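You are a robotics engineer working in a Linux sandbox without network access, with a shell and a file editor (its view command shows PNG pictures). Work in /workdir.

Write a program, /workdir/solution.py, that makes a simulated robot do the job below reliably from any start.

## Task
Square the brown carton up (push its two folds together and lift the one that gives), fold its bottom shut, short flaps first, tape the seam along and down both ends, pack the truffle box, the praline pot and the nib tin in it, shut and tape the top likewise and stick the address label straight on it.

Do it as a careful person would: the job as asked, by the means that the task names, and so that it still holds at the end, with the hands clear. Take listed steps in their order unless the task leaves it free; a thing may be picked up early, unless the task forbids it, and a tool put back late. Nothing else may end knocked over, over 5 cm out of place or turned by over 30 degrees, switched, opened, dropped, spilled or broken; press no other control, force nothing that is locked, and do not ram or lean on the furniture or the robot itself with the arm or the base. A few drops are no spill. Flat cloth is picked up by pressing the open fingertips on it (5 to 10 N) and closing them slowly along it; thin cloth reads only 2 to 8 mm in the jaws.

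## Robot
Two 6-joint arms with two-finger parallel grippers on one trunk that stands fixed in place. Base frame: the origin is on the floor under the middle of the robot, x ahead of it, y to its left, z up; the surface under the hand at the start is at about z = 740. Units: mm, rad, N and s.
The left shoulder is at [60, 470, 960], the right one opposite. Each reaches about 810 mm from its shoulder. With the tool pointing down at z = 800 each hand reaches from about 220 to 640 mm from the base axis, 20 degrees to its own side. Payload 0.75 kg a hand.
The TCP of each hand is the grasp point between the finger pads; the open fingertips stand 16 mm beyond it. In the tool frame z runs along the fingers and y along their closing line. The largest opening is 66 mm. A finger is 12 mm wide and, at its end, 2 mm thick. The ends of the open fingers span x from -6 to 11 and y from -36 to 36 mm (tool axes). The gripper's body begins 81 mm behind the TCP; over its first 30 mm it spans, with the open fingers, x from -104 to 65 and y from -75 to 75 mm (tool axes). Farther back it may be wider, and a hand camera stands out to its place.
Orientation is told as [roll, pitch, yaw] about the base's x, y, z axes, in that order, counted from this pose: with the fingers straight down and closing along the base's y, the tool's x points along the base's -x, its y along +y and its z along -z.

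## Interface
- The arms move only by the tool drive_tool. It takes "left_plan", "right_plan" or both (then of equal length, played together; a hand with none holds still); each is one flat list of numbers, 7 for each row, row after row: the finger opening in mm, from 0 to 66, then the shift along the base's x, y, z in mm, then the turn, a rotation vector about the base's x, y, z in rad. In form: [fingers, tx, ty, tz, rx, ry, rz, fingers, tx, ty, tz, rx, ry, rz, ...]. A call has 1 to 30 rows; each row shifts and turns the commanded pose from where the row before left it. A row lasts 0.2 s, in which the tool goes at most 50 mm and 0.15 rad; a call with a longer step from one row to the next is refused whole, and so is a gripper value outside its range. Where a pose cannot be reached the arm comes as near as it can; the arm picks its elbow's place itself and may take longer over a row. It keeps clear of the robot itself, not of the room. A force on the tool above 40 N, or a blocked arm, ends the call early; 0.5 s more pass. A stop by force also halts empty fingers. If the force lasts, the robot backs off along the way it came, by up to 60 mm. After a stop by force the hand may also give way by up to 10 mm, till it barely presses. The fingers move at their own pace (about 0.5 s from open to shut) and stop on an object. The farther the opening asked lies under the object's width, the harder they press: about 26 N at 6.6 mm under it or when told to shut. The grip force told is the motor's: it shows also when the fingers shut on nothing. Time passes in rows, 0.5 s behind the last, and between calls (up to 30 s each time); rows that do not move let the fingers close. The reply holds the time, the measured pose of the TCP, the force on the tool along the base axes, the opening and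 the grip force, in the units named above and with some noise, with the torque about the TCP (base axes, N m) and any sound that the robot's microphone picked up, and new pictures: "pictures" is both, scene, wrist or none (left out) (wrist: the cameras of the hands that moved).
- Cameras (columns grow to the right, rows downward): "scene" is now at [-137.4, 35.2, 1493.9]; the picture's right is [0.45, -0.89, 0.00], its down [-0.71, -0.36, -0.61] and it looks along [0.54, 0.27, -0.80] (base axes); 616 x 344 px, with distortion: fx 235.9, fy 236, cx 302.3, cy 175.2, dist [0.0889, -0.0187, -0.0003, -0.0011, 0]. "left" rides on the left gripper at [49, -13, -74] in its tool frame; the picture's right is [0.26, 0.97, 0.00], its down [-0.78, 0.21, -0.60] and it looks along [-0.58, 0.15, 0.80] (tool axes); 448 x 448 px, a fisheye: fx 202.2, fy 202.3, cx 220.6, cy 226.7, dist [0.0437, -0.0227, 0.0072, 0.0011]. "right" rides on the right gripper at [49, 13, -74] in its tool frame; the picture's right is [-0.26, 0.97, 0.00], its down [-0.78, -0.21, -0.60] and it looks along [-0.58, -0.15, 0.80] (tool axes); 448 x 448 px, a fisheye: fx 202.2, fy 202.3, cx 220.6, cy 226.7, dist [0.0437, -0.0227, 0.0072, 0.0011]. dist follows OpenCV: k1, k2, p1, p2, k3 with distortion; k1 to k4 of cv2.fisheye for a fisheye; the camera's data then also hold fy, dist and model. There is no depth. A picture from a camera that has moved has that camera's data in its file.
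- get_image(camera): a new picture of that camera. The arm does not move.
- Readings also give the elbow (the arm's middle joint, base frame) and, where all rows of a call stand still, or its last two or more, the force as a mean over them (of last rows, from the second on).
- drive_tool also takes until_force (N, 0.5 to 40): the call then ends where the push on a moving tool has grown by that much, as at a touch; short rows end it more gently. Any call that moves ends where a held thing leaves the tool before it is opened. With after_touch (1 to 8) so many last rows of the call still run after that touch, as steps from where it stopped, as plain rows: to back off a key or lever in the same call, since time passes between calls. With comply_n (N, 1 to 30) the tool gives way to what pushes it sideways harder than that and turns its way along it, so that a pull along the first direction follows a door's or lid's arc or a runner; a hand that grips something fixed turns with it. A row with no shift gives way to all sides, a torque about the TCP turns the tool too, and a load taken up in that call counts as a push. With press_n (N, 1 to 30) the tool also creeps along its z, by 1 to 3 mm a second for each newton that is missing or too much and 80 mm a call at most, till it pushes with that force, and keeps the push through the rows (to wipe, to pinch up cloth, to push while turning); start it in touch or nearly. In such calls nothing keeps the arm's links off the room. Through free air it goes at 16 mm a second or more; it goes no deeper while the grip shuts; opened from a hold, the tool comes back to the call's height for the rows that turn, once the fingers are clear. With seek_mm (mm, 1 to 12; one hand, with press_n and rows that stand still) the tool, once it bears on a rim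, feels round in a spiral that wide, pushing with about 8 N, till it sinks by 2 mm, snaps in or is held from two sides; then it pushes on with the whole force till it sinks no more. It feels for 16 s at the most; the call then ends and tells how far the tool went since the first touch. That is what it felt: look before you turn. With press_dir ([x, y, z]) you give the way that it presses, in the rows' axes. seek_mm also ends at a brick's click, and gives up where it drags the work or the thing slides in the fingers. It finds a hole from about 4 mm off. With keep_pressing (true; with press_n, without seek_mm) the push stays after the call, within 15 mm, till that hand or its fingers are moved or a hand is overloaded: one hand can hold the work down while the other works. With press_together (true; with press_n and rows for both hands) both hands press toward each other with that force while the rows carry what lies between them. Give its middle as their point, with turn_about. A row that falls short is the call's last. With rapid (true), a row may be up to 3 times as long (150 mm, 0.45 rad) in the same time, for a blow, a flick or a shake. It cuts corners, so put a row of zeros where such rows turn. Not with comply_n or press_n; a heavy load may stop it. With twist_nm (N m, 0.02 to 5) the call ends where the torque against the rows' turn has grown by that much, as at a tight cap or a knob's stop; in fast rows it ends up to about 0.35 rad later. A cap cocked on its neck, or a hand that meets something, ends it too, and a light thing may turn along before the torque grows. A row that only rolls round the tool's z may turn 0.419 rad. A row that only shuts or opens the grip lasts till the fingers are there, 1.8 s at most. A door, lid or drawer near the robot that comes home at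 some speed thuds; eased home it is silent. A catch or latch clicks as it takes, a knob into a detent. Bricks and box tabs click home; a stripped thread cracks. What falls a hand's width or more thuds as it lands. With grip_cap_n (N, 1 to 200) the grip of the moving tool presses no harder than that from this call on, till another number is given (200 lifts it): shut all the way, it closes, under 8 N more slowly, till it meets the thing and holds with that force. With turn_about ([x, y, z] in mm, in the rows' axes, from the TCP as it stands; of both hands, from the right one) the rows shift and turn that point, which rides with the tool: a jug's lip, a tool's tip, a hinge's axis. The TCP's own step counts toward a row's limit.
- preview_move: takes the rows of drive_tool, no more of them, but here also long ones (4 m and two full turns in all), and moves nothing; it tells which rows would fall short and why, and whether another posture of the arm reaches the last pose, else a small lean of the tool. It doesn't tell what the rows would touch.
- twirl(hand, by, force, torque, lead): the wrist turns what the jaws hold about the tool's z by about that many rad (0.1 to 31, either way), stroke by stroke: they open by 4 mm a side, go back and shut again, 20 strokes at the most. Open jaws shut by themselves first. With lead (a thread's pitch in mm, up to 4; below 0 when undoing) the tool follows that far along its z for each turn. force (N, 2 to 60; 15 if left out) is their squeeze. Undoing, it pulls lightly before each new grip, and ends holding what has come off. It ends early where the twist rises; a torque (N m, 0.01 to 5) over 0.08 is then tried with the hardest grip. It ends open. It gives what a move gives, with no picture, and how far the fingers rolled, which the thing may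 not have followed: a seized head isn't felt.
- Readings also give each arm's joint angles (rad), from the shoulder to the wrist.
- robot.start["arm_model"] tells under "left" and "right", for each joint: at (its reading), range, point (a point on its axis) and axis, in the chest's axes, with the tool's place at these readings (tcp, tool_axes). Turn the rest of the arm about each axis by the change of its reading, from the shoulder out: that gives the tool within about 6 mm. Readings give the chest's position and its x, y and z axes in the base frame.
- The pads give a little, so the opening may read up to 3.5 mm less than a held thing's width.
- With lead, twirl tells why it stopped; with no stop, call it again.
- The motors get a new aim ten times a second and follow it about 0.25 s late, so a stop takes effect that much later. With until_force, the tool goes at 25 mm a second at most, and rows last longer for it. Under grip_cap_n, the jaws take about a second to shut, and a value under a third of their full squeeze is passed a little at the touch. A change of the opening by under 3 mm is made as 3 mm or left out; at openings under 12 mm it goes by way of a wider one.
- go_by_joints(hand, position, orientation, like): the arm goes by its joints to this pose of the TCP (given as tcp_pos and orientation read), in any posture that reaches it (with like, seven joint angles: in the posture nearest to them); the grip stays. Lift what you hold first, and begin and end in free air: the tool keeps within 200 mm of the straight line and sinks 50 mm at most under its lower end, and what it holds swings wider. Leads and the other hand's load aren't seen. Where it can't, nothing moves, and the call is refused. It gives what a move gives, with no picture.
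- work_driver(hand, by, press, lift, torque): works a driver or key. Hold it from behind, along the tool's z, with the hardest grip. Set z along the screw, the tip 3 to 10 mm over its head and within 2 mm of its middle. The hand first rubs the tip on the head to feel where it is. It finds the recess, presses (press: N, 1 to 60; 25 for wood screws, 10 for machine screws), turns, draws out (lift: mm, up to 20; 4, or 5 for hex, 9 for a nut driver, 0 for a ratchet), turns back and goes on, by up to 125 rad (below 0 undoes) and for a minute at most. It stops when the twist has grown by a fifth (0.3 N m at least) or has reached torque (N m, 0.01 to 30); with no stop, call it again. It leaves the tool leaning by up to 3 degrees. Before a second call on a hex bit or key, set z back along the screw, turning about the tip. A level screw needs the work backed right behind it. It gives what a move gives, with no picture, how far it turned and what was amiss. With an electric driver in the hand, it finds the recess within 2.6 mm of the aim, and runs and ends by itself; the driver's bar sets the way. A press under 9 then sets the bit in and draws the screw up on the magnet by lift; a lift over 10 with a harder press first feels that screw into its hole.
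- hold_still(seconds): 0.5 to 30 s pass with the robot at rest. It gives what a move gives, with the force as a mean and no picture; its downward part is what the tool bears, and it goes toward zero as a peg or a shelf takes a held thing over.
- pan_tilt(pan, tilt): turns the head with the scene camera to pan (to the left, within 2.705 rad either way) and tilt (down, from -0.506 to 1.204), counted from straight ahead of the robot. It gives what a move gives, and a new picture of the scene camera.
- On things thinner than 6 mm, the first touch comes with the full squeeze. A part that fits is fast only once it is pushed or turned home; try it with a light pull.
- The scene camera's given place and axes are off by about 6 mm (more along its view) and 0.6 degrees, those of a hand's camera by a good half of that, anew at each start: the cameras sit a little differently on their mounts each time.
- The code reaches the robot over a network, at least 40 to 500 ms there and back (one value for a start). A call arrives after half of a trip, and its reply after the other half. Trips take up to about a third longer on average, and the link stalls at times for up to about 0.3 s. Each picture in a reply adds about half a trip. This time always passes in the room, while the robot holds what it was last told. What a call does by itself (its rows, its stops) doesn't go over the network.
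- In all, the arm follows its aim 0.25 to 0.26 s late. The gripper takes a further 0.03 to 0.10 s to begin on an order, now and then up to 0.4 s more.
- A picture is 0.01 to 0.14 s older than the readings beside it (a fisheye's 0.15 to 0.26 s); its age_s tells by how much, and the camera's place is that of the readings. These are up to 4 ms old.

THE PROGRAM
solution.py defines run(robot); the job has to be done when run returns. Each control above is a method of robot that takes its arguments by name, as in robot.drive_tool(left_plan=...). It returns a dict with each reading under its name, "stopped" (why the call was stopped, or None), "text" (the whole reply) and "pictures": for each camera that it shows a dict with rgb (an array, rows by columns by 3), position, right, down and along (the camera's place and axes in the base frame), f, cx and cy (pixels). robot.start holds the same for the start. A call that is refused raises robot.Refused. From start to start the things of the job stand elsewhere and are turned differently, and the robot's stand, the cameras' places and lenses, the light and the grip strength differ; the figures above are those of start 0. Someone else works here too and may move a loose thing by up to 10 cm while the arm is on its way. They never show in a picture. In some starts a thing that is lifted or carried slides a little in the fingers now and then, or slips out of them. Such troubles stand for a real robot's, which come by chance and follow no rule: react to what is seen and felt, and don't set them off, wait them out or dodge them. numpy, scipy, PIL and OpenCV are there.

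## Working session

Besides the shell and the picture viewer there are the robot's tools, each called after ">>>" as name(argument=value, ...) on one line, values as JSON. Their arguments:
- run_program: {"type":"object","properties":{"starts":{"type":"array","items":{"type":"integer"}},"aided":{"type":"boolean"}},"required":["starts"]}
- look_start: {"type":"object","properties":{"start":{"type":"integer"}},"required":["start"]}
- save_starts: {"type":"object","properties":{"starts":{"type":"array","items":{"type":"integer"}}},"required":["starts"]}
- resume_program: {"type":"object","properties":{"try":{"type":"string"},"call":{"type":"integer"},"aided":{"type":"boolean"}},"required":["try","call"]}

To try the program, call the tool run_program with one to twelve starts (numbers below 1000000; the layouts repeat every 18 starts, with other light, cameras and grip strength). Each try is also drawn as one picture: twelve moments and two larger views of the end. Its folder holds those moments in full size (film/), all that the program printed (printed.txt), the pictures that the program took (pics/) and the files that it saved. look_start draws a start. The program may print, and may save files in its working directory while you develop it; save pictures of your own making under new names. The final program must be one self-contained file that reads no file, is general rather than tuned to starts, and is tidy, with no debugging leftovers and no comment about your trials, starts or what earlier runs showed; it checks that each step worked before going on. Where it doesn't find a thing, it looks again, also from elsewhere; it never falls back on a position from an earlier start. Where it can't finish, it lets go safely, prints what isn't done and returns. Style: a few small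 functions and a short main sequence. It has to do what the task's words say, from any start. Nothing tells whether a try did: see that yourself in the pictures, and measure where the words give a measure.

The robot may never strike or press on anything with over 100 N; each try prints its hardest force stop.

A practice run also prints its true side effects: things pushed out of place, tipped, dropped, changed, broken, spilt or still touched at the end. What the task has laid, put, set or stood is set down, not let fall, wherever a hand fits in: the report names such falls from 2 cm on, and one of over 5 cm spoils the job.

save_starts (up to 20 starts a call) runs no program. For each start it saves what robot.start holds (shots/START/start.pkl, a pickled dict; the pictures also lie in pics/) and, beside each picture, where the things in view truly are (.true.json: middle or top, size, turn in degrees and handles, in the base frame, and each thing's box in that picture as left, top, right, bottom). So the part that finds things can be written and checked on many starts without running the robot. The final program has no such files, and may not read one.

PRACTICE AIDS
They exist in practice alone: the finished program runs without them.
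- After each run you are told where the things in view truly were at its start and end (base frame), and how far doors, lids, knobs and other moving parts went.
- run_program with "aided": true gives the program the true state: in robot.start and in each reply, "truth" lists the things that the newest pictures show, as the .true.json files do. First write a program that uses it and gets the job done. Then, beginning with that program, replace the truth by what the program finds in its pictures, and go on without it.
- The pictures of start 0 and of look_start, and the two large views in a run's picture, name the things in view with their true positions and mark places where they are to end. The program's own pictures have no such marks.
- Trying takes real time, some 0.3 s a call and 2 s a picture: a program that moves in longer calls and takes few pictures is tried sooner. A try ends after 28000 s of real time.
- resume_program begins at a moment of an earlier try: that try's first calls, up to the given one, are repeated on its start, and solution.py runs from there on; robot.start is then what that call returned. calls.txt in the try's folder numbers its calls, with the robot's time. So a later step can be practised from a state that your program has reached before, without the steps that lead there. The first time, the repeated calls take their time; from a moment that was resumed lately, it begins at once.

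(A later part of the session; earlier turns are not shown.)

```bash
cd /workdir; cat fin/5_setup.py fin/7_pack.py fin/8_label.py fin/9_main.py
```

```text
# ---------------------------------------------------------------- getting to know the scene and the arms

def survey(cell):
    cell.robot.pan_tilt(pan=0.0, tilt=0.95)
    for arm in cell.arms:
        arm.park()
    cell.find(cell.carton)


def viewpoints(arm, carton, random):
    """Poses from which the hand's camera sees the flat carton, with the wrist in all kinds of postures."""
    corners, aims = np.vstack(carton.solids()), []
    while len(aims) < 9:
        p = carton.pose[0] + random.uniform((-220, -200, 130), (150, 200, 270)) - Y * 60 * HANDS[arm.hand]
        aim = Aim(p, lean(*random.uniform((-180, 0, -180), (180, 85, 180))), 66)
        rays, roll = unit((corners - p) @ aim.R - vec(49, 0, -74)), abs(inverse(arm.hand, p, aim.R)[3])
        in_view = (rays @ vec(-0.58, -0.15 * HANDS[arm.hand], 0.8) > 0.5) & (rays[:, 0] > -0.4)
        if (in_view.mean() > 0.6 and np.digitize(roll, (0.8, 1.8)) == len(aims) % 3 and arm.ease(aim) > 20
                and p[0] < 640 and (p - aim.R[:, 2] * HAND)[0] > 200 and arm.points(aim)[:, 2].min() > 870):
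            aims.append(aim)
    return sorted(aims, key=lambda aim: inverse(arm.hand, aim.p, aim.R)[3])


def calibrate(cell):
    """The flat carton serves as the pattern from which the cameras' mounts and the joints' offsets are learned."""
    carton, views = cell.carton, []
    for calibration in cell.calibrations.values():
        calibration[:] = 0
    cell.track(carton)
    for arm in cell.arms:
        for aim in viewpoints(arm, carton, cell.random):
            arm.travel(aim, floor=880)
            cell.wait(0.5)
            views.append(cell.look(arm.hand))
        arm.park()
    views.append(cell.look("scene"))
    unknowns = [(calibration, np.zeros(17), CAMERA_SPREAD if camera == "scene" else ARM_SPREAD)
                for camera, calibration in cell.calibrations.items()]
    shares = adjust(views, carton, unknowns + [(carton.place, carton.place.copy(), carton.spread)], (30, 20, 10, 5, 3, 2, 2))
    require(shares.min() > 0.6, "the pictures of the carton do not agree")
    cell.edge = views[-1].table_edge()
    for thing in cell.others:
        cell.find(thing)


# ---------------------------------------------------------------- squaring the carton up and standing it on end

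def left_fold(place):
    return vec(*place[:2], TABLE + 4) + level(place[2]) * (110 + 75 * np.cos(rad(place[3])))


def right_fold(fold, yaw, corner):
    return fold - level(yaw) * (220 + 150 * np.cos(rad(corner))) + Z * 150 * np.sin(rad(corner))


def opening_room(cell, place):
    """The room that the hands have beside the folds of the flat carton at a place."""
    fold, along, yaw = left_fold(place), level(place[2]), place[2]
    return min(cell.left.ease(tips(fold + along * 14 - Z * 4, lean(yaw + 180, 2)), cell.others),
               cell.right.ease(tips(right_fold(fold, yaw, 0) - along * 12 + Z * 4, lean(yaw, 26)), cell.others))


def drag_into_place(cell):
    """Slides the flat carton under the fingertips to where both hands have room at its folds. It only turns while it slides."""
    right, carton = cell.right, cell.carton
    target = max(grid(range(380, 431, 10), range(-230, -149, 10), (86, 90, 94, 98), [2]),
                 key=lambda place: min(opening_room(cell, place), 25) - norm((place[:3] - (405, -170, 90)) * (1, 0.5, 3)) / 15)
    for tolerance in (14, 18, 24, 30):
        cell.track(carton)
        if norm((carton.place - target)[:3] * (1, 1, 3)) < tolerance and opening_room(cell, carton.place) > 3:
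            return

        def on(place, height, force=0):
            return tips(vec(*place[:2], TABLE + 11 + height), lean(place[2] - 90, 5), 66, -Z * force)

        right.travel(on(carton.place, 50), floor=880)
        if cell.track(carton) > 8:
            continue
        right.move(on(carton.place, 6), step=12)
        right.move(on(carton.place, 0, 12), step=2, trim=0)
        strokes = np.linspace(carton.place, target, 3 + 2 * round(abs(target - carton.place)[2] / 7))
        strokes[1::2, :2] -= 20 * (len(strokes) > 3)
        right.move([on(place, 0, 12) for place in strokes[1:]], step=8, swing=0.04, trim=0)
        right.move([on(target, 2), on(target, 60)], step=10)
        carton.place[:3] = target[:3]
        right.park()
    raise Trouble("the flat carton does not slide into place")


def square_up(cell):
    """The left fingers stop the one fold while the right ones push and lift the other, on to the creases' end."""
    left, right, carton = cell.left, cell.right, cell.carton
    if carton.place[3] > 80:
        return
    if carton.place[3] < 8:
        drag_into_place(cell)
    fold, yaw, opened = left_fold(carton.place), carton.place[2], carton.place[3] - 2
    along = level(yaw)

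    def stop(gap, height, tilt=2, force=0):
        return tips(fold + along * gap + Z * height, lean(yaw + 180, max(tilt, opened - 44)), 66, -Z * force)

    def lift(corner, bite, height):
        return tips(right_fold(fold, yaw, max(corner, opened)) + along * bite + Z * height, lean(yaw, 26), 66)

    left.travel(stop(15, 90), floor=880)
    right.travel(lift(0, -12, 80), floor=880)
    require(cell.track(carton) < 6, "the carton has moved")
    cell.both(stop(14, 12), lift(0, -12, 14), step=12)
    cell.both(stop(13, 2), lift(0, -12, 4), step=4)
    left.move(stop(13, -4, force=12), step=2, trim=0)
    right.move(lift(0, 26, 4), step=5, trim=0)
    right.move([lift(corner, 30 - corner / 5, -3) for corner in (8, 16, 25, 42)], step=6, trim=0)
    for share, corner, tilt in ((0, 44, 2), (0.3, 52, 7), (0.55, 60, 14), (0.75, 75, 32), (0.95, 90, 45), (1, 102, 50)):
        shift = share * (fold[1] + 115)
        cell.both(stop(8 - shift, 3, tilt), lift(corner, 18 - corner / 7 - shift, -2), step=6, trim=0)
    carton.place[:], carton.spread[3] = (*(fold - along * (shift + 95))[:2], yaw, 101), 10
    cell.track(carton)
    require(carton.place[3] > 80, "the carton has not opened")
    fold, yaw = left_fold(carton.place), carton.place[2]
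    left.move([stop(35, 15, 48), stop(70, 100, 35), stop(110, 190, 25)], trim=0)
    left.park()
    right.move([lift(corner, 4, 0) for corner in (115, 125, 135, 139)], step=8, trim=0)
    cell.wait(8)
    right.move([lift(corner, 4, 5) for corner in (130, 115, 100, 85, 75)] + [lift(75, -40, 45)], step=8, trim=0)
    carton.place[:] = *(fold - along * 110)[:2], yaw, 90
    cell.track(carton)
    require(abs(carton.place[3] - 90) < 10, "the carton has not stayed square")


def stand_on_end(cell):
    """Pinches the roof at the bottom end and stands the carton bottom up where both hands can work on it."""
    right, carton, place = cell.right, cell.carton, vec(401, -152, 126.5, 90)
    if carton.standing:
        return
    square_up(cell)
    pivot, out, _ = carton.flap("near", 0, LOWER)
    flat = frame(-out, -Z)

    def at(back, height, pitch):
        return Aim(pivot + out * back + Z * height, turn(np.cross(out, Z) * rad(pitch)) @ flat)

    def over(height):
        far = level(place[2] - 90)
        return Aim(vec(*place[:2], TABLE + 177 + height) + far * 77, frame(-Z, -far))

    right.travel(at(100, 110, 30)._replace(opening=60), floor=960)
    require(cell.track(carton) < 6, "the carton has moved")
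    right.move(at(104, 24, 14), step=20)
    right.move([at(50, 14, 5), at(5, 0, 0)], step=10)
    right.grip(0)
    require(1 < right.width < 8, "the carton's roof is not between the fingers")
    right.holding = carton
    right.move([at(5, 80, 15), at(-25, 130, 50), over(40)], swing=0.08, trim=0)
    right.move(over(15), step=10)
    right.move(over(0), step=4, trim=0)
    right.holding = None
    carton.place[:], carton.standing = place, True
    right.grip(40)
    right.park(floor=carton.rim)
    cell.track(carton)


# ---------------------------------------------------------------- packing

# Where each thing goes, counted from the carton's middle, and how the right hand holds it to clear the flaps.
Slot = namedtuple("Slot", "along far heading tilt ahead top")
SLOTS = {"truffle box": Slot(-20, 0, -90, 28, 28, "red"), "praline pot": Slot(33, 32, -90, 22, 0, "gold"),
         "nib tin": Slot(33, -32, 80, 22, 0, "steel")}


def best_grasp(arm, good, place, obstacles, tilts, aheads):
    """The roomiest grasp near the top of a thing, and its room. `ahead` counts from the middle, the way the fingers are tipped."""
    options = []
    for tilt, ahead, azimuth in grid(tilts, aheads, range(0, 360, 20 if good.round else 180)):
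        grip = level(azimuth) * ahead + Z * (good.size[2] - (10 if good.round else 4))
        grasp = Held(arm, good, grip, lean(azimuth, tilt), min(66, 2 * good.size[1] + 13))
        room = min(30, grasp.ease(place, obstacles), grasp.ease(place, (), [90]))
        options.append((min(room, 15) + room / 4 - abs(ahead) / 9 - abs(tilt - 20) / 20, grasp, room))
    return max(options, key=lambda option: option[0])[1:]


def packing_grasp(cell, good, place, obstacles):
    slot = SLOTS[good.name]
    return best_grasp(cell.right, good, place, obstacles, [slot.tilt], [slot.ahead])


def free_room(cell, good, place, obstacles):
    outline = good.bulk[-1] * FLAT @ yawed(place[2]).T + vec(*place[:2], TABLE)
    outline = np.vstack([outline * share + np.roll(outline, 4, 0) * (1 - share) for share in (0.25, 0.5, 0.75, 1)])
    return min(outline[:, 0].min() - cell.edge + 15, *[distance(thing, outline) for thing in obstacles])


def handover_place(cell, held, obstacles):
    """A free place where the left hand can leave a thing and the right hand can take it."""
    good, options = held.thing, [(-np.inf, None)]
    for place in grid(range(310, 560, 20), range(-20, 140, 20), [0] if good.round else range(0, 180, 15)):
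        room = free_room(cell, good, place, obstacles) + 5
        room = min(room, packing_grasp(cell, good, place, obstacles)[1]) if room > 12 else 0
        for turned in place + grid([0], [0], range(0, 360, 30 if good.round else 180)) if room > 5 else ():
            options.append((min(room, held.ease(turned, obstacles, (0, 95))) - norm((turned - good.place)[:2]) / 100, turned))
    room, place = max(options, key=lambda option: option[0])
    require(room > 0, f"there is no room to hand the {good.name} over")
    return place


def lift_clear(cell, held, obstacles):
    """Lifts a thing up and away from its neighbours."""
    good = held.thing
    away = max(np.vstack([0 * Z, ring(0 * Z, 20)]), key=lambda shift: min(15, free_room(cell, good, good.place + shift, obstacles)))
    held.arm.move([held.over(good.place, 8), held.over(good.place + away, 25), held.over(good.place + away, 90)], step=10)
    check_hold(cell, held)


def pack_next(cell):
    """The left hand brings a thing within the reach of the right one, which stands it in the carton."""
    left, right, carton, good = cell.left, cell.right, cell.carton, cell.goods[0]
    obstacles = [thing for thing in (carton, *cell.others) if thing is not good]

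    def left_grasp():
        return best_grasp(left, good, good.place, obstacles, range(0, 49, 12), [0] if good.round else (0, -22, 22, -45, 45))[0]

    def right_grasp():
        grasp, room = packing_grasp(cell, good, good.place, obstacles)
        require(room > 0, f"the {good.name} is out of the right hand's reach")
        return grasp

    for thing in (carton, *cell.goods):
        cell.track(thing)
    if packing_grasp(cell, good, good.place, obstacles)[1] < 12:
        held = pick_up(cell, good, left_grasp, 890, 12)
        place = handover_place(cell, held, obstacles)
        lift_clear(cell, held, obstacles)
        set_down(cell, held, place, 830, hover=95)
        left.park(floor=890)
        cell.track(good)
    held = pick_up(cell, good, right_grasp, carton.rim, 12)
    lift_clear(cell, held, obstacles)
    cell.track(carton)
    slot = SLOTS[good.name]
    place = vec(*carton.top(slot.along, slot.far)[:2], carton.place[2] + slot.heading - heading(held.R[:, 2]))
    set_down(cell, held, place, carton.rim - 5, hover=195, height=8)
    tops = good.at(grid((-20, 0, 20), (-20, 0, 20), [good.size[2] + 8]))[:, None] + ring(0 * Z, 14)
    require(cell.look("right").shows(slot.top, tops).max() > 0.5, f"the {good.name} does not stand in the carton")
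    right.park(floor=carton.rim)
    cell.goods.remove(good)


# ---------------------------------------------------------------- the label

def label_pinch(point, yaw, tilt, skew, opening=None):
    """The fingers lie above and below a label that points towards `yaw`, and come from `skew` degrees aside."""
    return Aim(point, yawed(yaw) @ turn(Y * rad(90 - tilt)) @ lean(skew, 90, 90), opening)


def laying(carton, skew, along, up, tilt):
    return label_pinch(carton.top(along, 30, up), carton.place[2] + 180, tilt, skew)


def take_label(cell):
    """Pinches the label where it overhangs its feeder and draws it off. Returns the skew of the pinch."""
    left, label, carton = cell.left, cell.label, cell.carton

    def pinch(skew, back, up=0, away=0):
        point = label.at(vec(-55 - away, 0, 77 + up) - level(skew) * back)
        return label_pinch(point, label.place[2], 72, skew, 24 * (away == 0))

    def room(skew):
        aims = [pinch(skew, 0), pinch(skew, 50), pinch(skew, 0, 50, 90)]
        return min(10, *[left.ease(aim, [carton]) for aim in aims],
                   *[left.ease(laying(carton, skew, *stop)) for stop in ((50, 80, 72), (55, 13, 64), (110, 40, 64))])

    cell.track(label)
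    skew = max(sorted(range(-45, 31, 5), key=abs), key=room)
    left.travel(pinch(skew, 50, 25), floor=880)
    require(cell.track(label, "left") < 15, "the label has moved")
    left.move(pinch(skew, 26), step=10)
    left.move(pinch(skew, 0), step=5)
    left.grip(0, grip_cap_n=200)
    left.move([pinch(skew, 0, up, away) for up, away in ((4, 15), (12, 45), (50, 90))], step=5, trim=0)
    left.shift(Z * 60, step=10)
    require(cell.look("scene").shows("white", label.at(label.patches["white"])) < 0.5, "the label is still on its feeder")
    cell.label_taken = True
    return skew


def lay_label(cell):
    """The left hand lowers the label till its drooping end lies on the far long flap; the right one presses it on."""
    left, right, carton = cell.left, cell.right, cell.carton

    def press(along, up, force=0):
        return tips(carton.top(along, 30, up), lean(carton.place[2], 28), 44, -Z * force)

    skew = take_label(cell)
    cell.track(carton)
    left.travel(laying(carton, skew, 60, 125, 72), floor=975)
    come_to(cell, lambda: {right: press(-80, 70)})
    left.move(laying(carton, skew, 44, 80, 72))
    for stop in ((44, 62, 72), (46, 48, 72), (52, 32, 70), (55, 20, 66), (55, 13, 64)):
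        left.move(laying(carton, skew, *stop), step=5)
    for along in (-44, -15, 15, 45):
        right.move(press(along, 14), step=8)
        right.move(press(along, 4, 7), step=3, hold=3, trim=0)
        right.move(press(along, 16), step=4, hold=0, trim=0)
        if along == -15:
            left.grip(10)
            left.move([laying(carton, skew, *stop) for stop in ((70, 18, 64), (100, 30, 64))], step=4, trim=0)
            left.shift(Z * 60)
            left.park(floor=900)
    right.park(floor=900)




def stick_label(cell):
    carton, stuck = cell.carton, address_label(100)
    if not cell.label_taken:
        lay_label(cell)
    cell.track(carton)
    stuck.place[:] = *carton.top(0, 30)[:2], carton.place[2]
    require(fit(cell.look("scene"), stuck) > 0.4, "the label does not lie flat on the carton")
    require(abs(stuck.place[2] - carton.place[2]) < 6, "the label is not straight")
# ---------------------------------------------------------------- the job

STEPS = [("finding the carton", survey), ("calibrating the arms", calibrate), ("squaring the carton up", square_up),
         ("standing it bottom up", stand_on_end), ("folding the bottom", fold_bottom), ("taping the bottom", tape_seam),
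         ("turning it over", turn_over), ("packing the truffle box", pack_next), ("packing the praline pot", pack_next),
         ("packing the nib tin", pack_next), ("folding the top", fold_top), ("taping the top", tape_seam),
         ("sticking the label on", stick_label)]


def stand_back(cell):
    """Puts back what is held, lets go and takes the hands out of the way."""
    for arm in cell.arms[::-1]:
        with suppress(Trouble, cell.robot.Refused):
            if isinstance(arm.holding, Held) and arm.width > 15:
                put_back(cell, arm.holding, cell.carton.rim, checked=False)
            arm.holding, arm.push_point = None, 0 * Z
            arm.move(arm.pose._replace(opening=min(66, arm.width + 30), push=NO_PUSH), trim=0, grip_cap_n=200)
            arm.park(floor=cell.carton.rim)


def take_stock(cell):
    """Measures the carton afresh, whatever its corners and its flaps have done."""
    carton, view = cell.carton, cell.look("scene")
    options = [(fit(view, carton) + 0.1, carton)]
    lying = [(corner, 0, 0, 0) for corner in range(2, 103, 20)]
    standing = [(90, 0, 0, 0), (90, 70, 0, 0), (90, 88, 52, 0), (90, 88, 52, 52), (90, 90, 90, 90)]
    for corner, short, near, far in standing if carton.standing else lying:
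        guess = deepcopy(carton)
        guess.place[3], guess.spread[3] = corner, 10 * (corner > 2)
        for wall, angle in zip(WALLS, (short, short, near, far)):
            guess.fold([wall], angle)
        search(view, guess, *carton.place[:2, None] + np.arange(-150, 151, 8), carton.yaws)
        options.append((fit(view, guess), guess))
    cell.carton = max(options, key=lambda option: option[0])[1]


def attempt(cell, name, step):
    for tries in range(4):
        try:
            if tries:
                take_stock(cell)
            step(cell)
            return True
        except (Trouble, cell.robot.Refused) as trouble:
            print(f"Trouble with {name}: {trouble}.")
            stand_back(cell)
    return False


def run(robot):
    cell = Cell(robot)
    for number, (name, step) in enumerate(STEPS):
        if not attempt(cell, name, step):
            print("Not done: " + ", ".join(name for name, _ in STEPS[number:]) + ".")
            return
```

```bash
cd /workdir; cat fin/6_close.py; cat dev/harness.py
```

```text
# ---------------------------------------------------------------- folding the flaps

LONG_FLAP = {"left": "far", "right": "near"}


def on_flap(carton, wall, radius, angle, gap, tilt, opening, skew=0, aside=0, force=0):
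    """Fingertips on the outside of a flap that is folded by `angle`, `radius` from its crease."""
    pivot, span, normal = carton.flap(wall, angle)
    point = pivot + span * radius + normal * gap + carton.wall(wall)[2] * aside
    return tips(point, lean(heading(-carton.wall(wall)[1]) + skew, tilt), opening, -normal * force)


def on_long_flap(carton, hand, angle, gap=6, aside=25):
    force = 4 * min(1, angle / 22) * (gap <= 6)
    return on_flap(carton, LONG_FLAP[hand], 66 - angle / 8, angle, gap, 50, 0, 45 - 5 * HANDS[hand], aside, force)


def come_to(cell, aims):
    """Brings hands next to the carton, and makes sure that it is still where it was."""
    for _ in range(3):
        for arm, aim in aims().items():
            arm.travel(aim, floor=cell.carton.rim)
        if cell.track(cell.carton) < 8:
            return
    raise Trouble("the carton does not stay in its place")


def fold_short_flaps(cell):
    """Both hands push at once, so that the carton stays put."""
    carton = cell.carton

    def at(radius, angle, gap):
        return {arm: on_flap(carton, arm.hand, radius, angle, gap, 47, 60) for arm in cell.arms}

    come_to(cell, lambda: at(65, 0, 28))
    cell.move(at(58, 0, 15))
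    for radius, angle in ((58, 10), (58, 30), (55, 50), (50, 70), (45, 93)):
        cell.move(at(radius, angle, 7), step=6, hold=1)
    cell.wait(2)
    for angle, gap in ((65, 10), (35, 14), (30, 35)):
        cell.move(at(55, angle, gap), step=10, hold=0, trim=0)
    carton.fold(HANDS, 54)


def crease(cell, wall):
    """Squeezes a short flap against its wall from above, so that it stays level when it is let go."""
    right, carton = cell.right, cell.carton

    def astride(opening, height, gap):
        pivot, _, out = carton.flap(wall, 0)
        return tips(pivot - out * (opening / 2 - 2 - gap) + Z * height, frame(-Z, out * -HANDS[wall]), opening)

    come_to(cell, lambda: {right: astride(58, 65, 10)})
    right.move(astride(58, 0, 10), step=6, hold=1)
    right.move(astride(58, -27, 10), step=5)
    right.move(astride(50, -27, 2), step=5)
    right.move(astride(22, -27, 0), step=4, hold=6, trim=0)
    require(right.width < 30, f"the {wall} short flap does not give way")
    cell.wait(4)
    right.move(astride(54, -27, 6), step=5, trim=0)
    right.move(astride(54, 70, 6), step=12, hold=0, trim=0)
    carton.fold([wall], 88)


def push_long_flaps(cell, arms, angles, aside=25):
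    for angle in angles:
        cell.move({arm: on_long_flap(cell.carton, arm.hand, angle, aside=aside) for arm in arms}, step=5, hold=1, trim=0.4)


def release_long_flaps(cell, aside=25):
    carton = cell.carton
    cell.wait(6)
    cell.move({arm: [on_long_flap(carton, arm.hand, angle, 10, aside) for angle in (70, 50, 35)] for arm in cell.arms}, step=10, trim=0)
    for arm in cell.arms:
        arm.park(floor=carton.rim)
    carton.fold(WALLS, 88)
    carton.fold(LONG_FLAP.values(), 52)
    cell.track(carton, flaps=LONG_FLAP.values())
    require(min(carton.flaps[wall, UPPER] for wall in WALLS) > 38, "a long flap has not folded")


def fold_long_flaps(cell):
    carton = cell.carton
    come_to(cell, lambda: {arm: on_long_flap(carton, arm.hand, 0, 28) for arm in cell.arms[::-1]})
    for gap in (18, 8):
        cell.move({arm: on_long_flap(carton, arm.hand, 0, gap) for arm in cell.arms}, step=6)
    push_long_flaps(cell, cell.arms, range(8, 90, 8))
    release_long_flaps(cell)


def fold_bottom(cell):
    if cell.carton.flaps["near", UPPER] < 25:
        fold_short_flaps(cell)
        cell.left.park(floor=cell.carton.rim)
        for wall in HANDS:
            crease(cell, wall)
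    fold_long_flaps(cell)


def fold_top(cell):
    """The pots leave no room to crease the left short flap, so it is held down till the near long flap covers it."""
    left, right, carton = cell.left, cell.right, cell.carton

    def on_left_flap(radius, angle, gap, force=0):
        return on_flap(carton, "left", radius, angle, gap, 44, 0, aside=-36, force=force)

    if carton.flaps["near", UPPER] > 25:
        return fold_long_flaps(cell)
    fold_short_flaps(cell)
    left.move(on_left_flap(60, 30, 45))
    crease(cell, "right")
    come_to(cell, lambda: {right: on_long_flap(carton, "right", 0, 28, 60)})
    right.move(on_long_flap(carton, "right", 0, 12, 60), step=8)
    left.move(on_left_flap(40, 50, 10), step=8, hold=1)
    for angle in (65, 80, 90):
        left.move(on_left_flap(40, angle, 6, (angle - 50) / 8), step=4, trim=0.4)
    left.move(on_left_flap(36, 98, 5, 12), step=3, trim=0)
    left.bear_down(20)
    push_long_flaps(cell, [right], range(8, 90, 8), 60)
    right.move(on_long_flap(carton, "right", 90, 4, 60)._replace(push=-Z * 10), trim=0)
    right.bear_down(17)
    left.shift(Z * 12 + level(carton.place[2]) * 25, push=NO_PUSH, step=6, hold=0, trim=0)
    left.shift(Z * 50 + level(carton.place[2]) * 60, step=12, hold=0)
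    carton.fold(("left", "near"), 88)
    come_to(cell, lambda: {left: on_long_flap(carton, "left", 0, 28, 60)})
    left.move(on_long_flap(carton, "left", 0, 10, 60), step=8)
    push_long_flaps(cell, [left], range(8, 90, 8), 60)
    release_long_flaps(cell, 60)


# ---------------------------------------------------------------- taping

def handle_grasp(pitch, skew=0):
    """The tool's axes in the gun's, with the fingers across the handle and pointing `pitch` degrees towards the nose."""
    return yawed(skew) @ frame(X * np.sin(rad(pitch)) - Z * np.cos(rad(pitch)), -Y)


def take_gun(cell):
    """Once lifted, the gun swings till its handle rests against the hand, and the camera sees the red hub of its roll."""
    right, lying = cell.right, cell.gun
    grasps = [Held(right, lying, GUN_GRIP, handle_grasp(pitch, skew), 50) for skew in (0, -4, 4, -8, 8) for pitch in (44, 37, 30)]
    gun = pick_up(cell, lying, lambda: max(grasps, key=lambda grasp: min(6, grasp.ease(lying.place, (), (0, 75)))), cell.carton.rim, 200)
    gun.R, gun.slack, gun.colour, gun.parts = handle_grasp(53), 0, "hub", [ring(GUN_ROLL + Z * 25.5, 37)]
    right.push_point = gun.in_tool(GUN_ROLL)
    right.shift(Z * 60, push=Z * 4, step=8, hold=3, trim=0)
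    check_hold(cell, gun)
    return gun


def hold_down(cell, along, far, skew, opening):
    """The left fingertips come down on the long flaps and keep them and the carton in place."""
    R = lean(cell.carton.place[2] + 180 + skew, 50)
    cell.left.move(tips(cell.carton.top(along, far, 38), R, opening), step=10, hold=1)
    cell.left.move([tips(cell.carton.top(along, far, up), R, push=-Z * force) for up, force in ((22, 2), (10, 5), (4, 9))], step=4, trim=0)


def run_tape(cell, gun):
    """Up the right wall, along the seam and down the left wall, steered by where the roller is seen to be."""
    left, right, carton = cell.left, cell.right, cell.carton
    t = level(carton.place[2])
    steady = copy(gun)

    def aim(along, up, rake):
        return steady.aim(GUN_ROLLER, carton.top(along, 0, up), frame(np.cross(Z, t), -t) @ yawed(-rake))

    def roll(*way, against=NO_PUSH, force=0, gain=0.8, step=5, swing=0.05, hold=2):
        pressing = {"press_n": force, "press_dir": against.tolist()} if force else {}
        right.move([aim(*stop) for stop in way], step=step, swing=swing, hold=hold, trim=0, **pressing)
        check_hold(cell, gun)
        error = gun.at(GUN_ROLLER) - carton.top(way[-1][0], 0, way[-1][1])
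        require(norm(error) < 45, "the tape gun has left its path")
        right.error[:3] = gain * (error - against * (against @ error))
        return way[-1][1] + error[2]

    right.travel(aim(-170, 25, 50), floor=carton.top()[2] + 60)
    check_hold(cell, gun)
    steady.slip = gun.slip.copy()
    roll((-164, 10, 50))
    roll((-149, -32, 52), step=15)
    roll((-132, -38, 52))
    roll((-128, -38, 52), against=t, force=4, hold=28)
    roll((-126, -12, 50), against=t, force=4, step=3)
    roll((-126, 14, 46), step=3, gain=1)
    roll((-104, 16, 0), swing=0.08)
    roll((-102, 13, 0), against=-Z, force=2, hold=24)
    for along, rake in ((-70, -8), (-30, -12)):
        roll((along, 12, rake), against=-Z, force=1.5)
    left.shift(Z * 45 + t * 30, push=NO_PUSH, step=8, hold=0, trim=0)
    hold_down(cell, 60, 58, -45, 0)
    for along in (20, 70, 96):
        roll((along, 12, -12), against=-Z, force=1.5)
    roll((98, 32, -12), gain=1)
    roll((118, 18, -52), swing=0.08)
    roll((130, 14, -52), (131, -2, -52))
    roll((126, -2, -52), against=-t, force=4, hold=14)
    for up in (-10, -18, -26, -32):
        if roll((126, up, -52), against=-t, force=4, step=3) < -27:
            break
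    for along, rake in ((126, -42), (126, -34), (129, -26)):
        roll((along, -34, rake), against=t)
    for along, up in ((150, -30), (155, -25), (155, 40)):
        roll((along, up, -26), step=8, gain=1)
    right.travel(aim(-164, 100, 10), floor=carton.top()[2] + 110)
    left.shift(Z * 45, push=NO_PUSH, step=8, trim=0)
    left.park()


def is_taped(view, carton, spots):
    """Whether the (along, up) spots on the seam's line are warmer in colour than the card on both sides."""
    rgb = sample(view.rgb, view.project(np.array([[carton.top(along, far, up) for far in (0, -42, 42)] for along, up in spots])))
    warmth = np.log(rgb[..., 0] / rgb[..., 2])
    return (warmth[:, 0] - warmth[:, 1:].min(1) > 0.2).all()


def check_tape(cell):
    carton = cell.carton
    cell.track(carton, flaps=LONG_FLAP.values())
    require(min(carton.flaps[wall, UPPER] for wall in WALLS) > 68, "the long flaps have come open")
    carton.fold(WALLS, 90)
    require(is_taped(cell.look("scene"), carton, grid(range(-95, 96, 10), [0])), "the tape does not cover the seam")
    for arm in cell.arms:
        side = HANDS[arm.hand]
        arm.travel(Aim(carton.top(-190 * side, 0, 30), lean(carton.place[2] + 97 - 97 * side, 40), 66), floor=carton.top()[2] + 30)
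        taped = is_taped(cell.look(arm.hand), carton, grid([-114 * side], (-10, -20, -30)))
        arm.park()
        require(taped, f"the tape does not run down the {arm.hand} end")


def tape_seam(cell):
    left, carton = cell.left, cell.carton
    gun = take_gun(cell)
    come_to(cell, lambda: {left: tips(carton.top(8, 0, 60), lean(carton.place[2] + 180, 50), 66)})
    hold_down(cell, 8, 0, 0, 66)
    carton.fold(WALLS, 90)
    cell.track(carton)
    run_tape(cell, gun)
    aside = 0 if carton.flaps["far", LOWER] > 45 else -60  # out of the way till the carton has been turned over
    put_back(cell, gun, carton.top()[2] + 50, aside - cell.gun_aside)
    cell.gun_aside = aside
    check_tape(cell)


# ---------------------------------------------------------------- turning the carton over

def turn_over(cell):
    """The left fingertips are a pivot on one end wall; the right ones press on the other and roll the carton round."""
    carton, place = cell.carton, vec(390, -166, 124, 90)

    def between_hands(p, yaw, tilt=82, roll=0, gap=0, force=9):
        t = level(yaw)
        spin, pivot = turn(-t * rad(roll)), lean(yaw + 184, 79, 15)
        driver = spin @ lean(yaw, tilt if roll < 90 else 180 - tilt, 180)
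        return {cell.left: tips(p + t * (114 + gap) - spin @ Z * 11, pivot, 0, -t * force),
                cell.right: tips(p - t * (114 + gap + 6 * np.cos(rad(tilt))) - driver @ X * 2, driver, 50, t * force)}

    def carry(*stops, step=4, swing=0.03, trim=0, hold=1):
        cell.move({arm: [stop[arm] for stop in stops] for arm in cell.arms}, step=step, swing=swing, trim=trim, hold=hold)

    if carton.flaps["far", LOWER] > 45:
        return
    come_to(cell, lambda: between_hands(carton.top(up=-40), carton.place[2], gap=32, force=0))
    start, high, end = carton.top(up=-75), vec(390, -150, 895), vec(*place[:2], TABLE + 76)
    for gap, force in ((20, 0), (6, 0), (0, 0), (0, 4.5), (0, 9)):
        carry(between_hands(start + Z * gap * 0.7, carton.place[2], gap=gap, force=force), step=3 + gap / 4, trim=0.8 * (gap > 0), hold=2)
    carry(between_hands(start + Z * 15, carton.place[2]), between_hands(high, 122, 90))
    carry(*[between_hands(high, 122, 90, roll) for roll in range(20, 181, 20)], swing=0.12)
    carry(between_hands(end + Z * 25, place[2], roll=180), between_hands(end, place[2], roll=180))
    for force in (4.5, 0):
        carry(between_hands(end, place[2], roll=180, force=force), hold=2)
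    carry(between_hands(end + Z * 10, place[2], 80, 180, 20, 0), step=6, swing=0.08)
    carry(between_hands(end + Z * 150, place[2], 65, 180, 45, 0), step=20, swing=0.08)
    carton.place[:] = place
    for wall in WALLS:
        carton.flaps[wall, LOWER][0], carton.flaps[wall, UPPER][0] = 90, 0
    for arm in cell.arms:
        arm.park()
    cell.track(carton)




# ================= DEV HARNESS
import pickle,sys,traceback,base64,zlib,time
np.set_printoptions(precision=1,suppress=True,linewidth=200)
LOGF=open('log.txt','w');LOG=[]
def say(*a): print(*a,file=LOGF,flush=True)
def I(v): return str(np.round(v).astype(int).tolist()).replace(' ','')
def where():
    f=sys._getframe(2);o=[]
    while f:
        if f.f_code.co_name not in('play','move','both','shift','grip','look','call','run','<listcomp>','wait','<module>','track2','run0') and f.f_globals is globals(): o.append(f.f_code.co_name)
        f=f.f_back
    return '<'.join(o[:2])
def flapline(T):
    return ' '.join('%s=%.0f'%(''.join(w[0] for w in n.split()[2:]),t['now']) for n,t in sorted(T.items()) if 'now' in t and abs(t['now'])>2.5 and 'back wall' not in n and 'right wall' not in n)
def truecarton(T):
    T={n[13:]:t for n,t in T.items() if n.startswith('brown carton')}
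    th=[T[n+' wall']['now'] if n!='back' else 180-T['back wall']['now'] for n in('left','right','back') if n+' wall' in T]
    th=rad(np.mean(th)) if th else np.pi/2;d=vec(-np.cos(th),np.sin(th),0);m=vec(d[1],-d[0],0);P=[];Q=[]
    for n,c in {'left':110*X+2*m,'right':-110*X-2*m,'front':-75*d-2*Y,'back':75*d+2*Y}.items():
        for e,w in((-1,' bottom flap'),(1,' top flap')):
            if n+w in T: P.append(c+Z*e*(44 if n in HANDS else 48));Q.append(T[n+w]['pivot'])
        w=n+' wall' if n!='front' else ''
        if w in T: P.append(c);Q.append(T[w]['centre'])
    if len(P)<4: return None
    P,Q=np.array(P),np.array(Q);R=Rotation.align_vectors(Q-Q.mean(0),P-P.mean(0))[0].as_matrix();p=Q.mean(0)-R@P.mean(0)
    return vec(p[0],p[1],heading(R[:,0]),np.degrees(th)),p,R
def trueplace(T,thing):
    if thing.name=='carton': t=truecarton(T);return t and (t[0],t[1][2])
    t=T.get({'tape gun':'red tape gun'}.get(thing.name,thing.name))
    return t and (vec(*t['centre'][:2],t['yaw']+90*(thing.name=='address label')),t['centre'][2])
class Spy:
    def __init__(s,robot): s.r=robot;s.start=robot.start;s.Refused=robot.Refused;s.n=N0;s.T={};s.cell=None;s.now={}
    def __getattr__(s,name):
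        def call(**k):
            w=where()
            if FILM and name=='drive_tool' and any(f in w for f in FILM): k['pictures']='both'
            s.n+=1;r=getattr(s.r,name)(**k);e=dict(r,n=s.n,tag=w,call=name);LOG.append(e);c=s.cell
            s.now={t['name']:t for t in r.get('truth') or []} or s.now;s.T.update(s.now)
            if name=='get_image': e['of']={k:v for k,v in c.reply.items() if k not in('pictures','truth')};e['state']=snapshot(c)
            for l in r['text'].split('\n'):
                if l and not l.startswith(('left_','right_','time_s','chest','head pan','stops so','left joints','right joints','pictures')) and name!='get_image': say('   >>',l[:200])
            if name=='drive_tool':
                o=''
                for a in c.arms:
                    if a.hand+'_plan' in k:
                        p,R=true_pose(a.hand,joint_reading(r,a.hand),a.calibration)
                        o+=' %s%s e%s F%s w%.1f'%(a.hand[0].upper(),I(p),I(p-a.goal.p),I(r[a.hand+'_ft_force']),r[a.hand+'_width'])
                t=truecarton(s.now) if k.get('pictures') else None
                say(s.n,w+o,'| '+flapline(s.now)+' '+I([*t[0],t[1][2]]) if t else '')
            return r
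        return call
def snapshot(c):
    keep=lambda o,*no:{k:v for k,v in o.__dict__.items() if k not in no}
    return pickle.dumps({'cal':c.calibrations,'things':[keep(t,'patches','parts','bulk','colour','size','round') for t in(c.carton,*c.others)],'arms':[keep(a,'cell','holding') for a in c.arms],
        'holding':[getattr(a.holding,'name',None) for a in c.arms],'cell':keep(c,'robot','reply','left','right','arms','calibrations','carton','gun','label','goods'),'names':[t.name for t in(c.carton,*c.others)]})
def restore(c,blob):
    d=pickle.loads(blob);T={t.name:t for t in(c.carton,*c.others)};c.calibrations=d['cal'];c.__dict__.update(d['cell'])
    for n,v in zip(d['names'],d['things']): T[n].__dict__.update({k:x for k,x in v.items() if k not in('colour','size','round')})
    c.goods=[g for g in c.goods if g.name in d['names']]
    for a,v,h in zip(c.arms,d['arms'],d['holding']): a.__dict__.update(v);a.holding=T.get(h)
fit0=fit
def fit(views,thing,flaps=()):
    q=fit0(views,thing,flaps);t=trueplace(SPY.now,thing) 
    e='' if not t else 'err %s z%.0f'%(np.round(np.r_[(thing.place-t[0])[:2],wrap((thing.place-t[0])[2:],180)*(thing.spread[2:]>0)],1),t[1])
    say('  %d fit'%SPY.n,views.name[0],thing.name,I(thing.place),'q',I(q*100),e,*(['flaps',I([thing.flaps[f,UPPER][0] for f in flaps]),flapline(SPY.now)] if flaps else []));return q
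def roller_truth(gun):
    t=SPY.now.get('red tape gun')
    if not t or 'handles' not in t: return ''
    C=vec(*t['centre']);d=unit(C-t['handles'][0]);w=gun.at(Z)-gun.at(0*Z);w=unit(w-d*(d@w));G=np.c_[d,np.cross(w,d),w]@turn(-Z*rad(10.3))
    return 'vs truth '+I((gun.at(GUN_ROLLER)-C-G@(GUN_ROLLER*FLAT))@SPY.cell.carton.pose[1])
def adjust(views,thing,unknowns,reaches,f=adjust):
    q=f(views,thing,unknowns,reaches)
    if isinstance(thing,Held):
        c=SPY.cell;t=SPY.now.get(thing.thing.name)
        say('      held',I(q*100),'slip',I(thing.slip*[57,57,57,1,1,1]),*(['roller',I((thing.at(GUN_ROLLER)-c.carton.top())@c.carton.pose[1]),roller_truth(thing)] if thing.thing is c.gun else
            ['vs truth',I(thing.at(Z*thing.thing.size[2]/2)-t['centre']),'tilt',t['tilt']] if t else []))
    return q
if 'is_taped' in globals():
    def is_taped(view,carton,spots,f=is_taped):
        m=np.array(spots);m=grid(m[:1,0],range(-5,-70,-5)) if m[0,1] else grid(range(-105,106,15),[0])
        rgb=sample(view.rgb,view.project(np.array([[carton.top(a,far,up) for far in(0,-42,42)] for a,up in m])));w=np.log(rgb[...,0]/rgb[...,2])
        say('    tape',view.name,I(100*(w[:,0]-w[:,1:].min(1))));return f(view,carton,spots)
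run0=run;cell0=Cell.__init__
def init(c,robot):
    cell0(c,robot);robot.cell=c
    if STATE: restore(c,zlib.decompress(base64.b64decode(STATE)))
Cell.__init__=init
def spied(i,step):
    def go(cell):
        if not any(e.get('step')==i for e in LOG): pickle.dump((SPY.n,snapshot(cell)),open('state%d.pkl'%i,'wb'))
        LOG.append({'step':i});say('== step',i,STEPS0[i][0],'call',SPY.n,'cpu %.0f'%time.process_time())
        try: step(cell)
        except Exception: say(''.join(traceback.format_exc().splitlines(True)[-7:]));raise
    return go
STEPS0=list(STEPS);STEPS[:]=[(n,spied(i,f)) for i,(n,f) in enumerate(STEPS0)][FIRST:LAST+1]
def run(robot):
    global SPY
    SPY=Spy(robot)
    try:
        run0(SPY)
        if LAST+1<len(STEPS0): pickle.dump((SPY.n,snapshot(SPY.cell)),open('state%d.pkl'%(LAST+1),'wb'))
    except Exception: say('ABORT',traceback.format_exc()[-300:]);print('abort')
    say('== end call',SPY.n,'cpu %.0f'%time.process_time())
    for e in LOG:
        for p in (e.get('pictures') or {}).values(): p['rgb']=cv2.imencode('.png',p['rgb'])[1].tobytes()
    pickle.dump(LOG,open('log.pkl','wb'))
```

```bash
cd /workdir; ls runs | tail -8; grep -n "== step" runs/078_start5/log.txt; awk '/== step 10/{c++} c==1' runs/078_start5/log.txt | cut -c1-190 | head -75
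```

```text
077_start4
077_start5
077_start7
077_start9
078_start11
078_start15
078_start5
078_start8
1:== step 0 finding the carton call 0 cpu 0
5:== step 1 calibrating the arms call 4 cpu 1
35:== step 2 squaring the carton up call 70 cpu 7
66:== step 3 standing it bottom up call 101 cpu 8
78:== step 4 folding the bottom call 112 cpu 8
130:== step 5 taping the bottom call 166 cpu 9
203:== step 5 taping the bottom call 214 cpu 11
309:== step 6 turning it over call 306 cpu 13
330:== step 7 packing the truffle box call 326 cpu 13
372:== step 8 packing the praline pot call 368 cpu 15
416:== step 9 packing the nib tin call 408 cpu 16
457:== step 10 folding the top call 448 cpu 17
542:== step 10 folding the top call 518 cpu 20
571:== step 10 folding the top call 532 cpu 21
602:== step 10 folding the top call 547 cpu 23
== step 10 folding the top call 448 cpu 17
449 travel<come_to L[307,-43,912] e[2,-3,2] F[-3,5,2] w60.0 
450 travel<come_to R[472,-292,911] e[-2,1,1] F[-9,-1,0] w60.0 
  451 fit s carton [391,-168,122,86] q 88 err [-3.7  1.5  0.  -1. ] z790
452 fold_short_flaps<fold_top L[314,-52,904] e[-2,0,1] F[-2,6,3] w60.0 R[466,-284,903] e[0,1,1] F[11,1,-3] w60.0 
453 fold_short_flaps<fold_top L[324,-66,902] e[-2,0,-1] F[-3,9,2] w60.0 R[457,-273,903] e[2,-3,-1] F[9,-1,-2] w60.0 
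454 fold_short_flaps<fold_top L[335,-83,899] e[-3,-1,1] F[-5,11,2] w60.0 R[449,-264,899] e[5,-10,1] F[12,-2,-2] w60.0 
455 fold_short_flaps<fold_top L[345,-97,888] e[-2,-2,2] F[-5,11,4] w60.0 R[438,-244,889] e[3,-2,3] F[3,-4,4] w59.8 
456 fold_short_flaps<fold_top L[350,-104,876] e[0,-4,7] F[-3,5,7] w59.8 R[429,-231,869] e[-2,5,0] F[2,-3,6] w59.8 
457 fold_short_flaps<fold_top L[359,-97,851] e[9,3,1] F[-1,2,6] w60.0 R[426,-226,851] e[-5,9,1] F[1,0,4] w60.0 
459 fold_short_flaps<fold_top L[356,-94,868] e[5,7,-10] F[1,0,-3] w59.8 R[427,-233,873] e[-4,2,-5] F[0,0,-3] w60.0 
460 fold_short_flaps<fold_top L[338,-75,888] e[2,5,-10] F[4,-9,-2] w60.0 R[442,-256,891] e[-4,0,-7] F[0,1,-6] w60.0 
461 fold_short_flaps<fold_top L[324,-58,902] e[2,3,-8] F[4,-8,-3] w60.0 R[456,-275,905] e[-3,0,-5] F[-8,-1,0] w60.0 
462 fold_top<go L[348,-32,912] e[-1,4,-8] F[2,-7,-4] w0.0 
463 travel<come_to R[439,-251,912] e[-1,-2,-3] F[-2,-1,2] w57.0 
  464 fit s carton [390,-167,122,87] q 97 err [-4.7  2.7  0.2 -0.4] z790
465 crease<fold_top R[438,-245,852] e[-2,3,2] F[0,1,5] w57.0 
466 crease<fold_top R[441,-248,823] e[1,0,0] F[1,1,6] w57.0 
467 crease<fold_top R[438,-245,822] e[0,-1,-1] F[-2,-1,3] w50.2 
   >> stopped in row 4 (right hand): the held thing left the tool; the commanded pose is now the measured one
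468 crease<fold_top R[441,-249,820] e[-4,5,-3] F[-1,-1,0] w21.6 
469 crease<fold_top R[465,-277,883] e[21,-23,60] F[0,0,-3] w20.7 
471 crease<fold_top R[461,-268,888] e[22,-22,65] F[8,5,-1] w53.7 
472 crease<fold_top R[460,-268,986] e[21,-22,66] F[1,0,-4] w53.7 
473 travel<come_to R[285,-210,982] e[18,-23,68] F[0,-1,2] w0.0 
  474 fit s carton [396,-176,123,87] q 98 err [-4.3  3.8 -0.2 -0.7] z790
475 travel<come_to R[283,-208,942] e[9,-9,28] F[2,0,3] w0.0 
  476 fit s carton [397,-177,123,86] q 96 err [-3.9  3.3 -0.2 -1.3] z790
477 fold_top<go R[292,-195,923] e[3,-4,9] F[-3,-4,0] w0.0 
478 fold_top<go L[371,-71,871] e[-1,1,-8] F[-4,7,1] w0.0 
479 fold_top<go L[377,-79,864] e[-1,1,-4] F[-5,9,2] w0.0 
480 fold_top<go L[380,-82,854] e[-1,1,-4] F[-5,9,7] w0.0 
481 fold_top<go L[381,-84,850] e[0,0,-1] F[-2,4,8] w0.0 
482 fold_top<go L[379,-83,848] e[0,-1,3] F[0,-1,18] w0.0 
483 bear_down<fold_top L[380,-81,848] e[1,2,0] F[1,0,25] w0.0 
484 push_long_flaps<fold_top R[300,-183,914] e[-1,0,0] F[-10,-8,3] w0.0 
485 push_long_flaps<fold_top R[307,-177,913] e[-1,1,2] F[-11,-8,4] w0.0 
486 push_long_flaps<fold_top R[316,-173,909] e[0,1,0] F[-12,-9,4] w0.0 
487 push_long_flaps<fold_top R[322,-169,904] e[0,0,0] F[-11,-9,4] w0.0 
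488 push_long_flaps<fold_top R[328,-167,897] e[0,-1,-2] F[-12,-9,5] w0.0 
489 push_long_flaps<fold_top R[332,-165,890] e[0,-3,-3] F[-13,-10,6] w0.0 
490 push_long_flaps<fold_top R[337,-162,883] e[1,-2,-4] F[-11,-10,4] w0.0 
491 push_long_flaps<fold_top R[339,-159,876] e[-1,-2,-3] F[-11,-9,5] w0.0 
492 push_long_flaps<fold_top R[340,-158,868] e[-2,-2,-4] F[-13,-10,7] w0.0 
493 push_long_flaps<fold_top R[341,-156,860] e[-3,-2,-4] F[-11,-10,6] w0.0 
494 push_long_flaps<fold_top R[342,-155,854] e[-2,-1,-2] F[-9,-9,5] w0.0 
495 fold_top<go R[343,-157,846] e[-1,-3,-6] F[-5,-6,7] w0.0 
496 bear_down<fold_top R[341,-166,830] e[-3,-9,-17] F[-2,-2,2] w0.0 
497 fold_top<go L[370,-63,861] e[4,-1,1] F[4,-7,-2] w0.0 
498 fold_top<go L[336,-15,913] e[3,-3,3] F[3,-7,-3] w0.0 
499 travel<come_to L[448,-52,919] e[-2,1,5] F[-3,3,4] w0.0 
  500 fit s carton [395,-161,126,80] q 32 err [-45.7 -32.3  -7.   -9. ] z790
  500 fit s carton [451,-107,151,98] q 60 err [10.5 20.9 17.5  8.6] z790
501 travel<come_to L[456,20,913] e[1,1,-2] F[0,0,2] w0.0 
  502 fit s carton [435,-124,134,91] q 99 err [-5.3  4.6  0.8  1.5] z790
503 travel<come_to L[467,5,912] e[-2,1,-3] F[-6,4,0] w0.0 
  504 fit s carton [435,-124,134,91] q 99 err [-5.2  4.4  0.5  1.2] z790
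505 fold_top<go L[456,-7,914] e[0,1,-1] F[1,0,1] w0.0 
506 push_long_flaps<fold_top L[442,-22,915] e[-5,-4,1] F[4,0,-1] w0.0 
507 push_long_flaps<fold_top L[443,-24,914] e[3,0,3] F[8,-1,1] w0.0 
508 push_long_flaps<fold_top L[444,-25,912] e[9,4,4] F[7,4,6] w0.0 
509 push_long_flaps<fold_top L[443,-25,903] e[14,10,-1] F[8,5,6] w0.0 
510 push_long_flaps<fold_top L[444,-26,897] e[20,13,-2] F[8,6,6] w0.0 
511 push_long_flaps<fold_top L[445,-27,892] e[25,17,-1] F[8,8,7] w0.0 
   >> stopped in row 3 (left hand): the arm was blocked; the commanded pose is now the measured one
512 push_long_flaps<fold_top L[447,-26,885] e[31,21,-1] F[-4,4,-1] w0.0 
    ~~~~~~~~~^^^^^^^^^^^^^^^^^^^^^^^^^^^^^^^^^^^^^^^^^^^^^^^^^^^^^^^^^^^^^^^^^^^^^^^^^^
  File "solution.py", line 657, in play
    require(let_go, f"a move was stopped ({self.reply['stopped']})")
    ~~~~~~~^^^^^^^^^^^^^^^^^^^^^^^^^^^^^^^^^^^^^^^^^^^^^^^^^^^^^^^^^
  File "solution.py", line 25, in require
    raise Trouble(complaint)
<run_path>.Trouble: a move was stopped (stopped in row 3 (left hand): the arm was blocked; the commanded pose is now the measured one)

513 stand_back<attempt R[341,-167,829] e[1,1,1] F[-7,-5,0] w29.8 
```

```bash
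cd /workdir; ls runs/078_start5 | head -30; grep -nE "^ *(467|468|469|470|471)\b" runs/078_start5/calls.txt | cut -c1-700; cat dev/v.py | head -40
```

```text
calls.txt
film
film.png
log.pkl
log.txt
pics
printed.txt
solution.py
state0.pkl
state1.pkl
state10.pkl
state2.pkl
state3.pkl
state4.pkl
state5.pkl
state6.pkl
state7.pkl
state8.pkl
state9.pkl
467:467 1027.9 s drive_tool
468:468 1029.6 s drive_tool
469:469 1031.8 s drive_tool
470:470 1036.4 s hold_still
471:471 1038.1 s drive_tool
# offline access to the final modules
import glob,pickle,sys,os,time
for f in sorted(glob.glob('/workdir/fin/[0-9]*.py')): exec(compile(open(f).read(),f,'exec'))
np.set_printoptions(precision=2,suppress=True,linewidth=180)
def load(run):
    L=pickle.load(open(sorted(glob.glob('/workdir/runs/'+run+('' if '_start' in run else '*')))[-1]+'/log.pkl','rb'))
    for e in L:
        for p in (e.get('pictures') or {}).values():
            if isinstance(p['rgb'],bytes): p['rgb']=cv2.imdecode(np.frombuffer(p['rgb'],np.uint8),1)
    return L
def truths(L):
    T={}
    for r in L:
        for t in r.get('truth') or []: T[t['name']]=t
    return T
def newcal(): return {n:np.zeros(17) for n in('left','right','scene')}
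def draw(view,thing,reach=3,k=2):
    im=cv2.resize(view.picture['rgb'][:,:,::-1],None,fx=k,fy=k,interpolation=cv2.INTER_CUBIC);S=thing.solids();m,n=outline(view,S)
    for u in view.project(between(np.vstack(S),m)): cv2.circle(im,tuple(np.int32((u+.5)*k)),1,(255,0,0),-1)
    for u in match(view,thing,reach)[1]: cv2.circle(im,tuple(np.int32((u+.5)*k)),1,(0,255,0),-1)
    return im
def mont(ims,n=3,S=440,f='/tmp/m.png'):
    ims=[cv2.resize(i,(S,int(S*ims[0].shape[0]/ims[0].shape[1])),interpolation=cv2.INTER_AREA) for i in ims]
    while len(ims)%n: ims.append(ims[0]*0)
    cv2.imwrite(f,np.vstack([np.hstack(ims[i:i+n]) for i in range(0,len(ims),n)]))

def flatview(run):
    L=load(run);T=truths(L);t=T['brown carton left wall'];b=T['brown carton back wall']
    yaw=np.mean([heading(vec(*T['brown carton %s top flap'%n]['handles'][0])-T['brown carton %s bottom flap'%n]['pivot'])+90 for n in('left','back','front')])
    c=(vec(*t['centre'])+b['centre'])/2-level(yaw)*17.5
    C=Carton();C.place[:3]=c[0],c[1],yaw;cal=newcal()
    V=[View(n,p,r['of'],cal[n]) for r in L if 'of' in r for n,p in r['pictures'].items()]
    S=[View('scene',r['pictures']['scene'],r,cal['scene']) for r in L[1:] if 'scene' in (r.get('pictures') or {})]
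    return C,cal,V,S
def shot(s):
    import json
    r=pickle.load(open('/workdir/shots/%d/start.pkl'%s,'rb'));T={}
    for f in glob.glob('/workdir/shots/%d/pics/*.true.json'%s):
        d=json.load(open(f))
        for t in (d if isinstance(d,list) else d['things']): T[t['name']]=t
```

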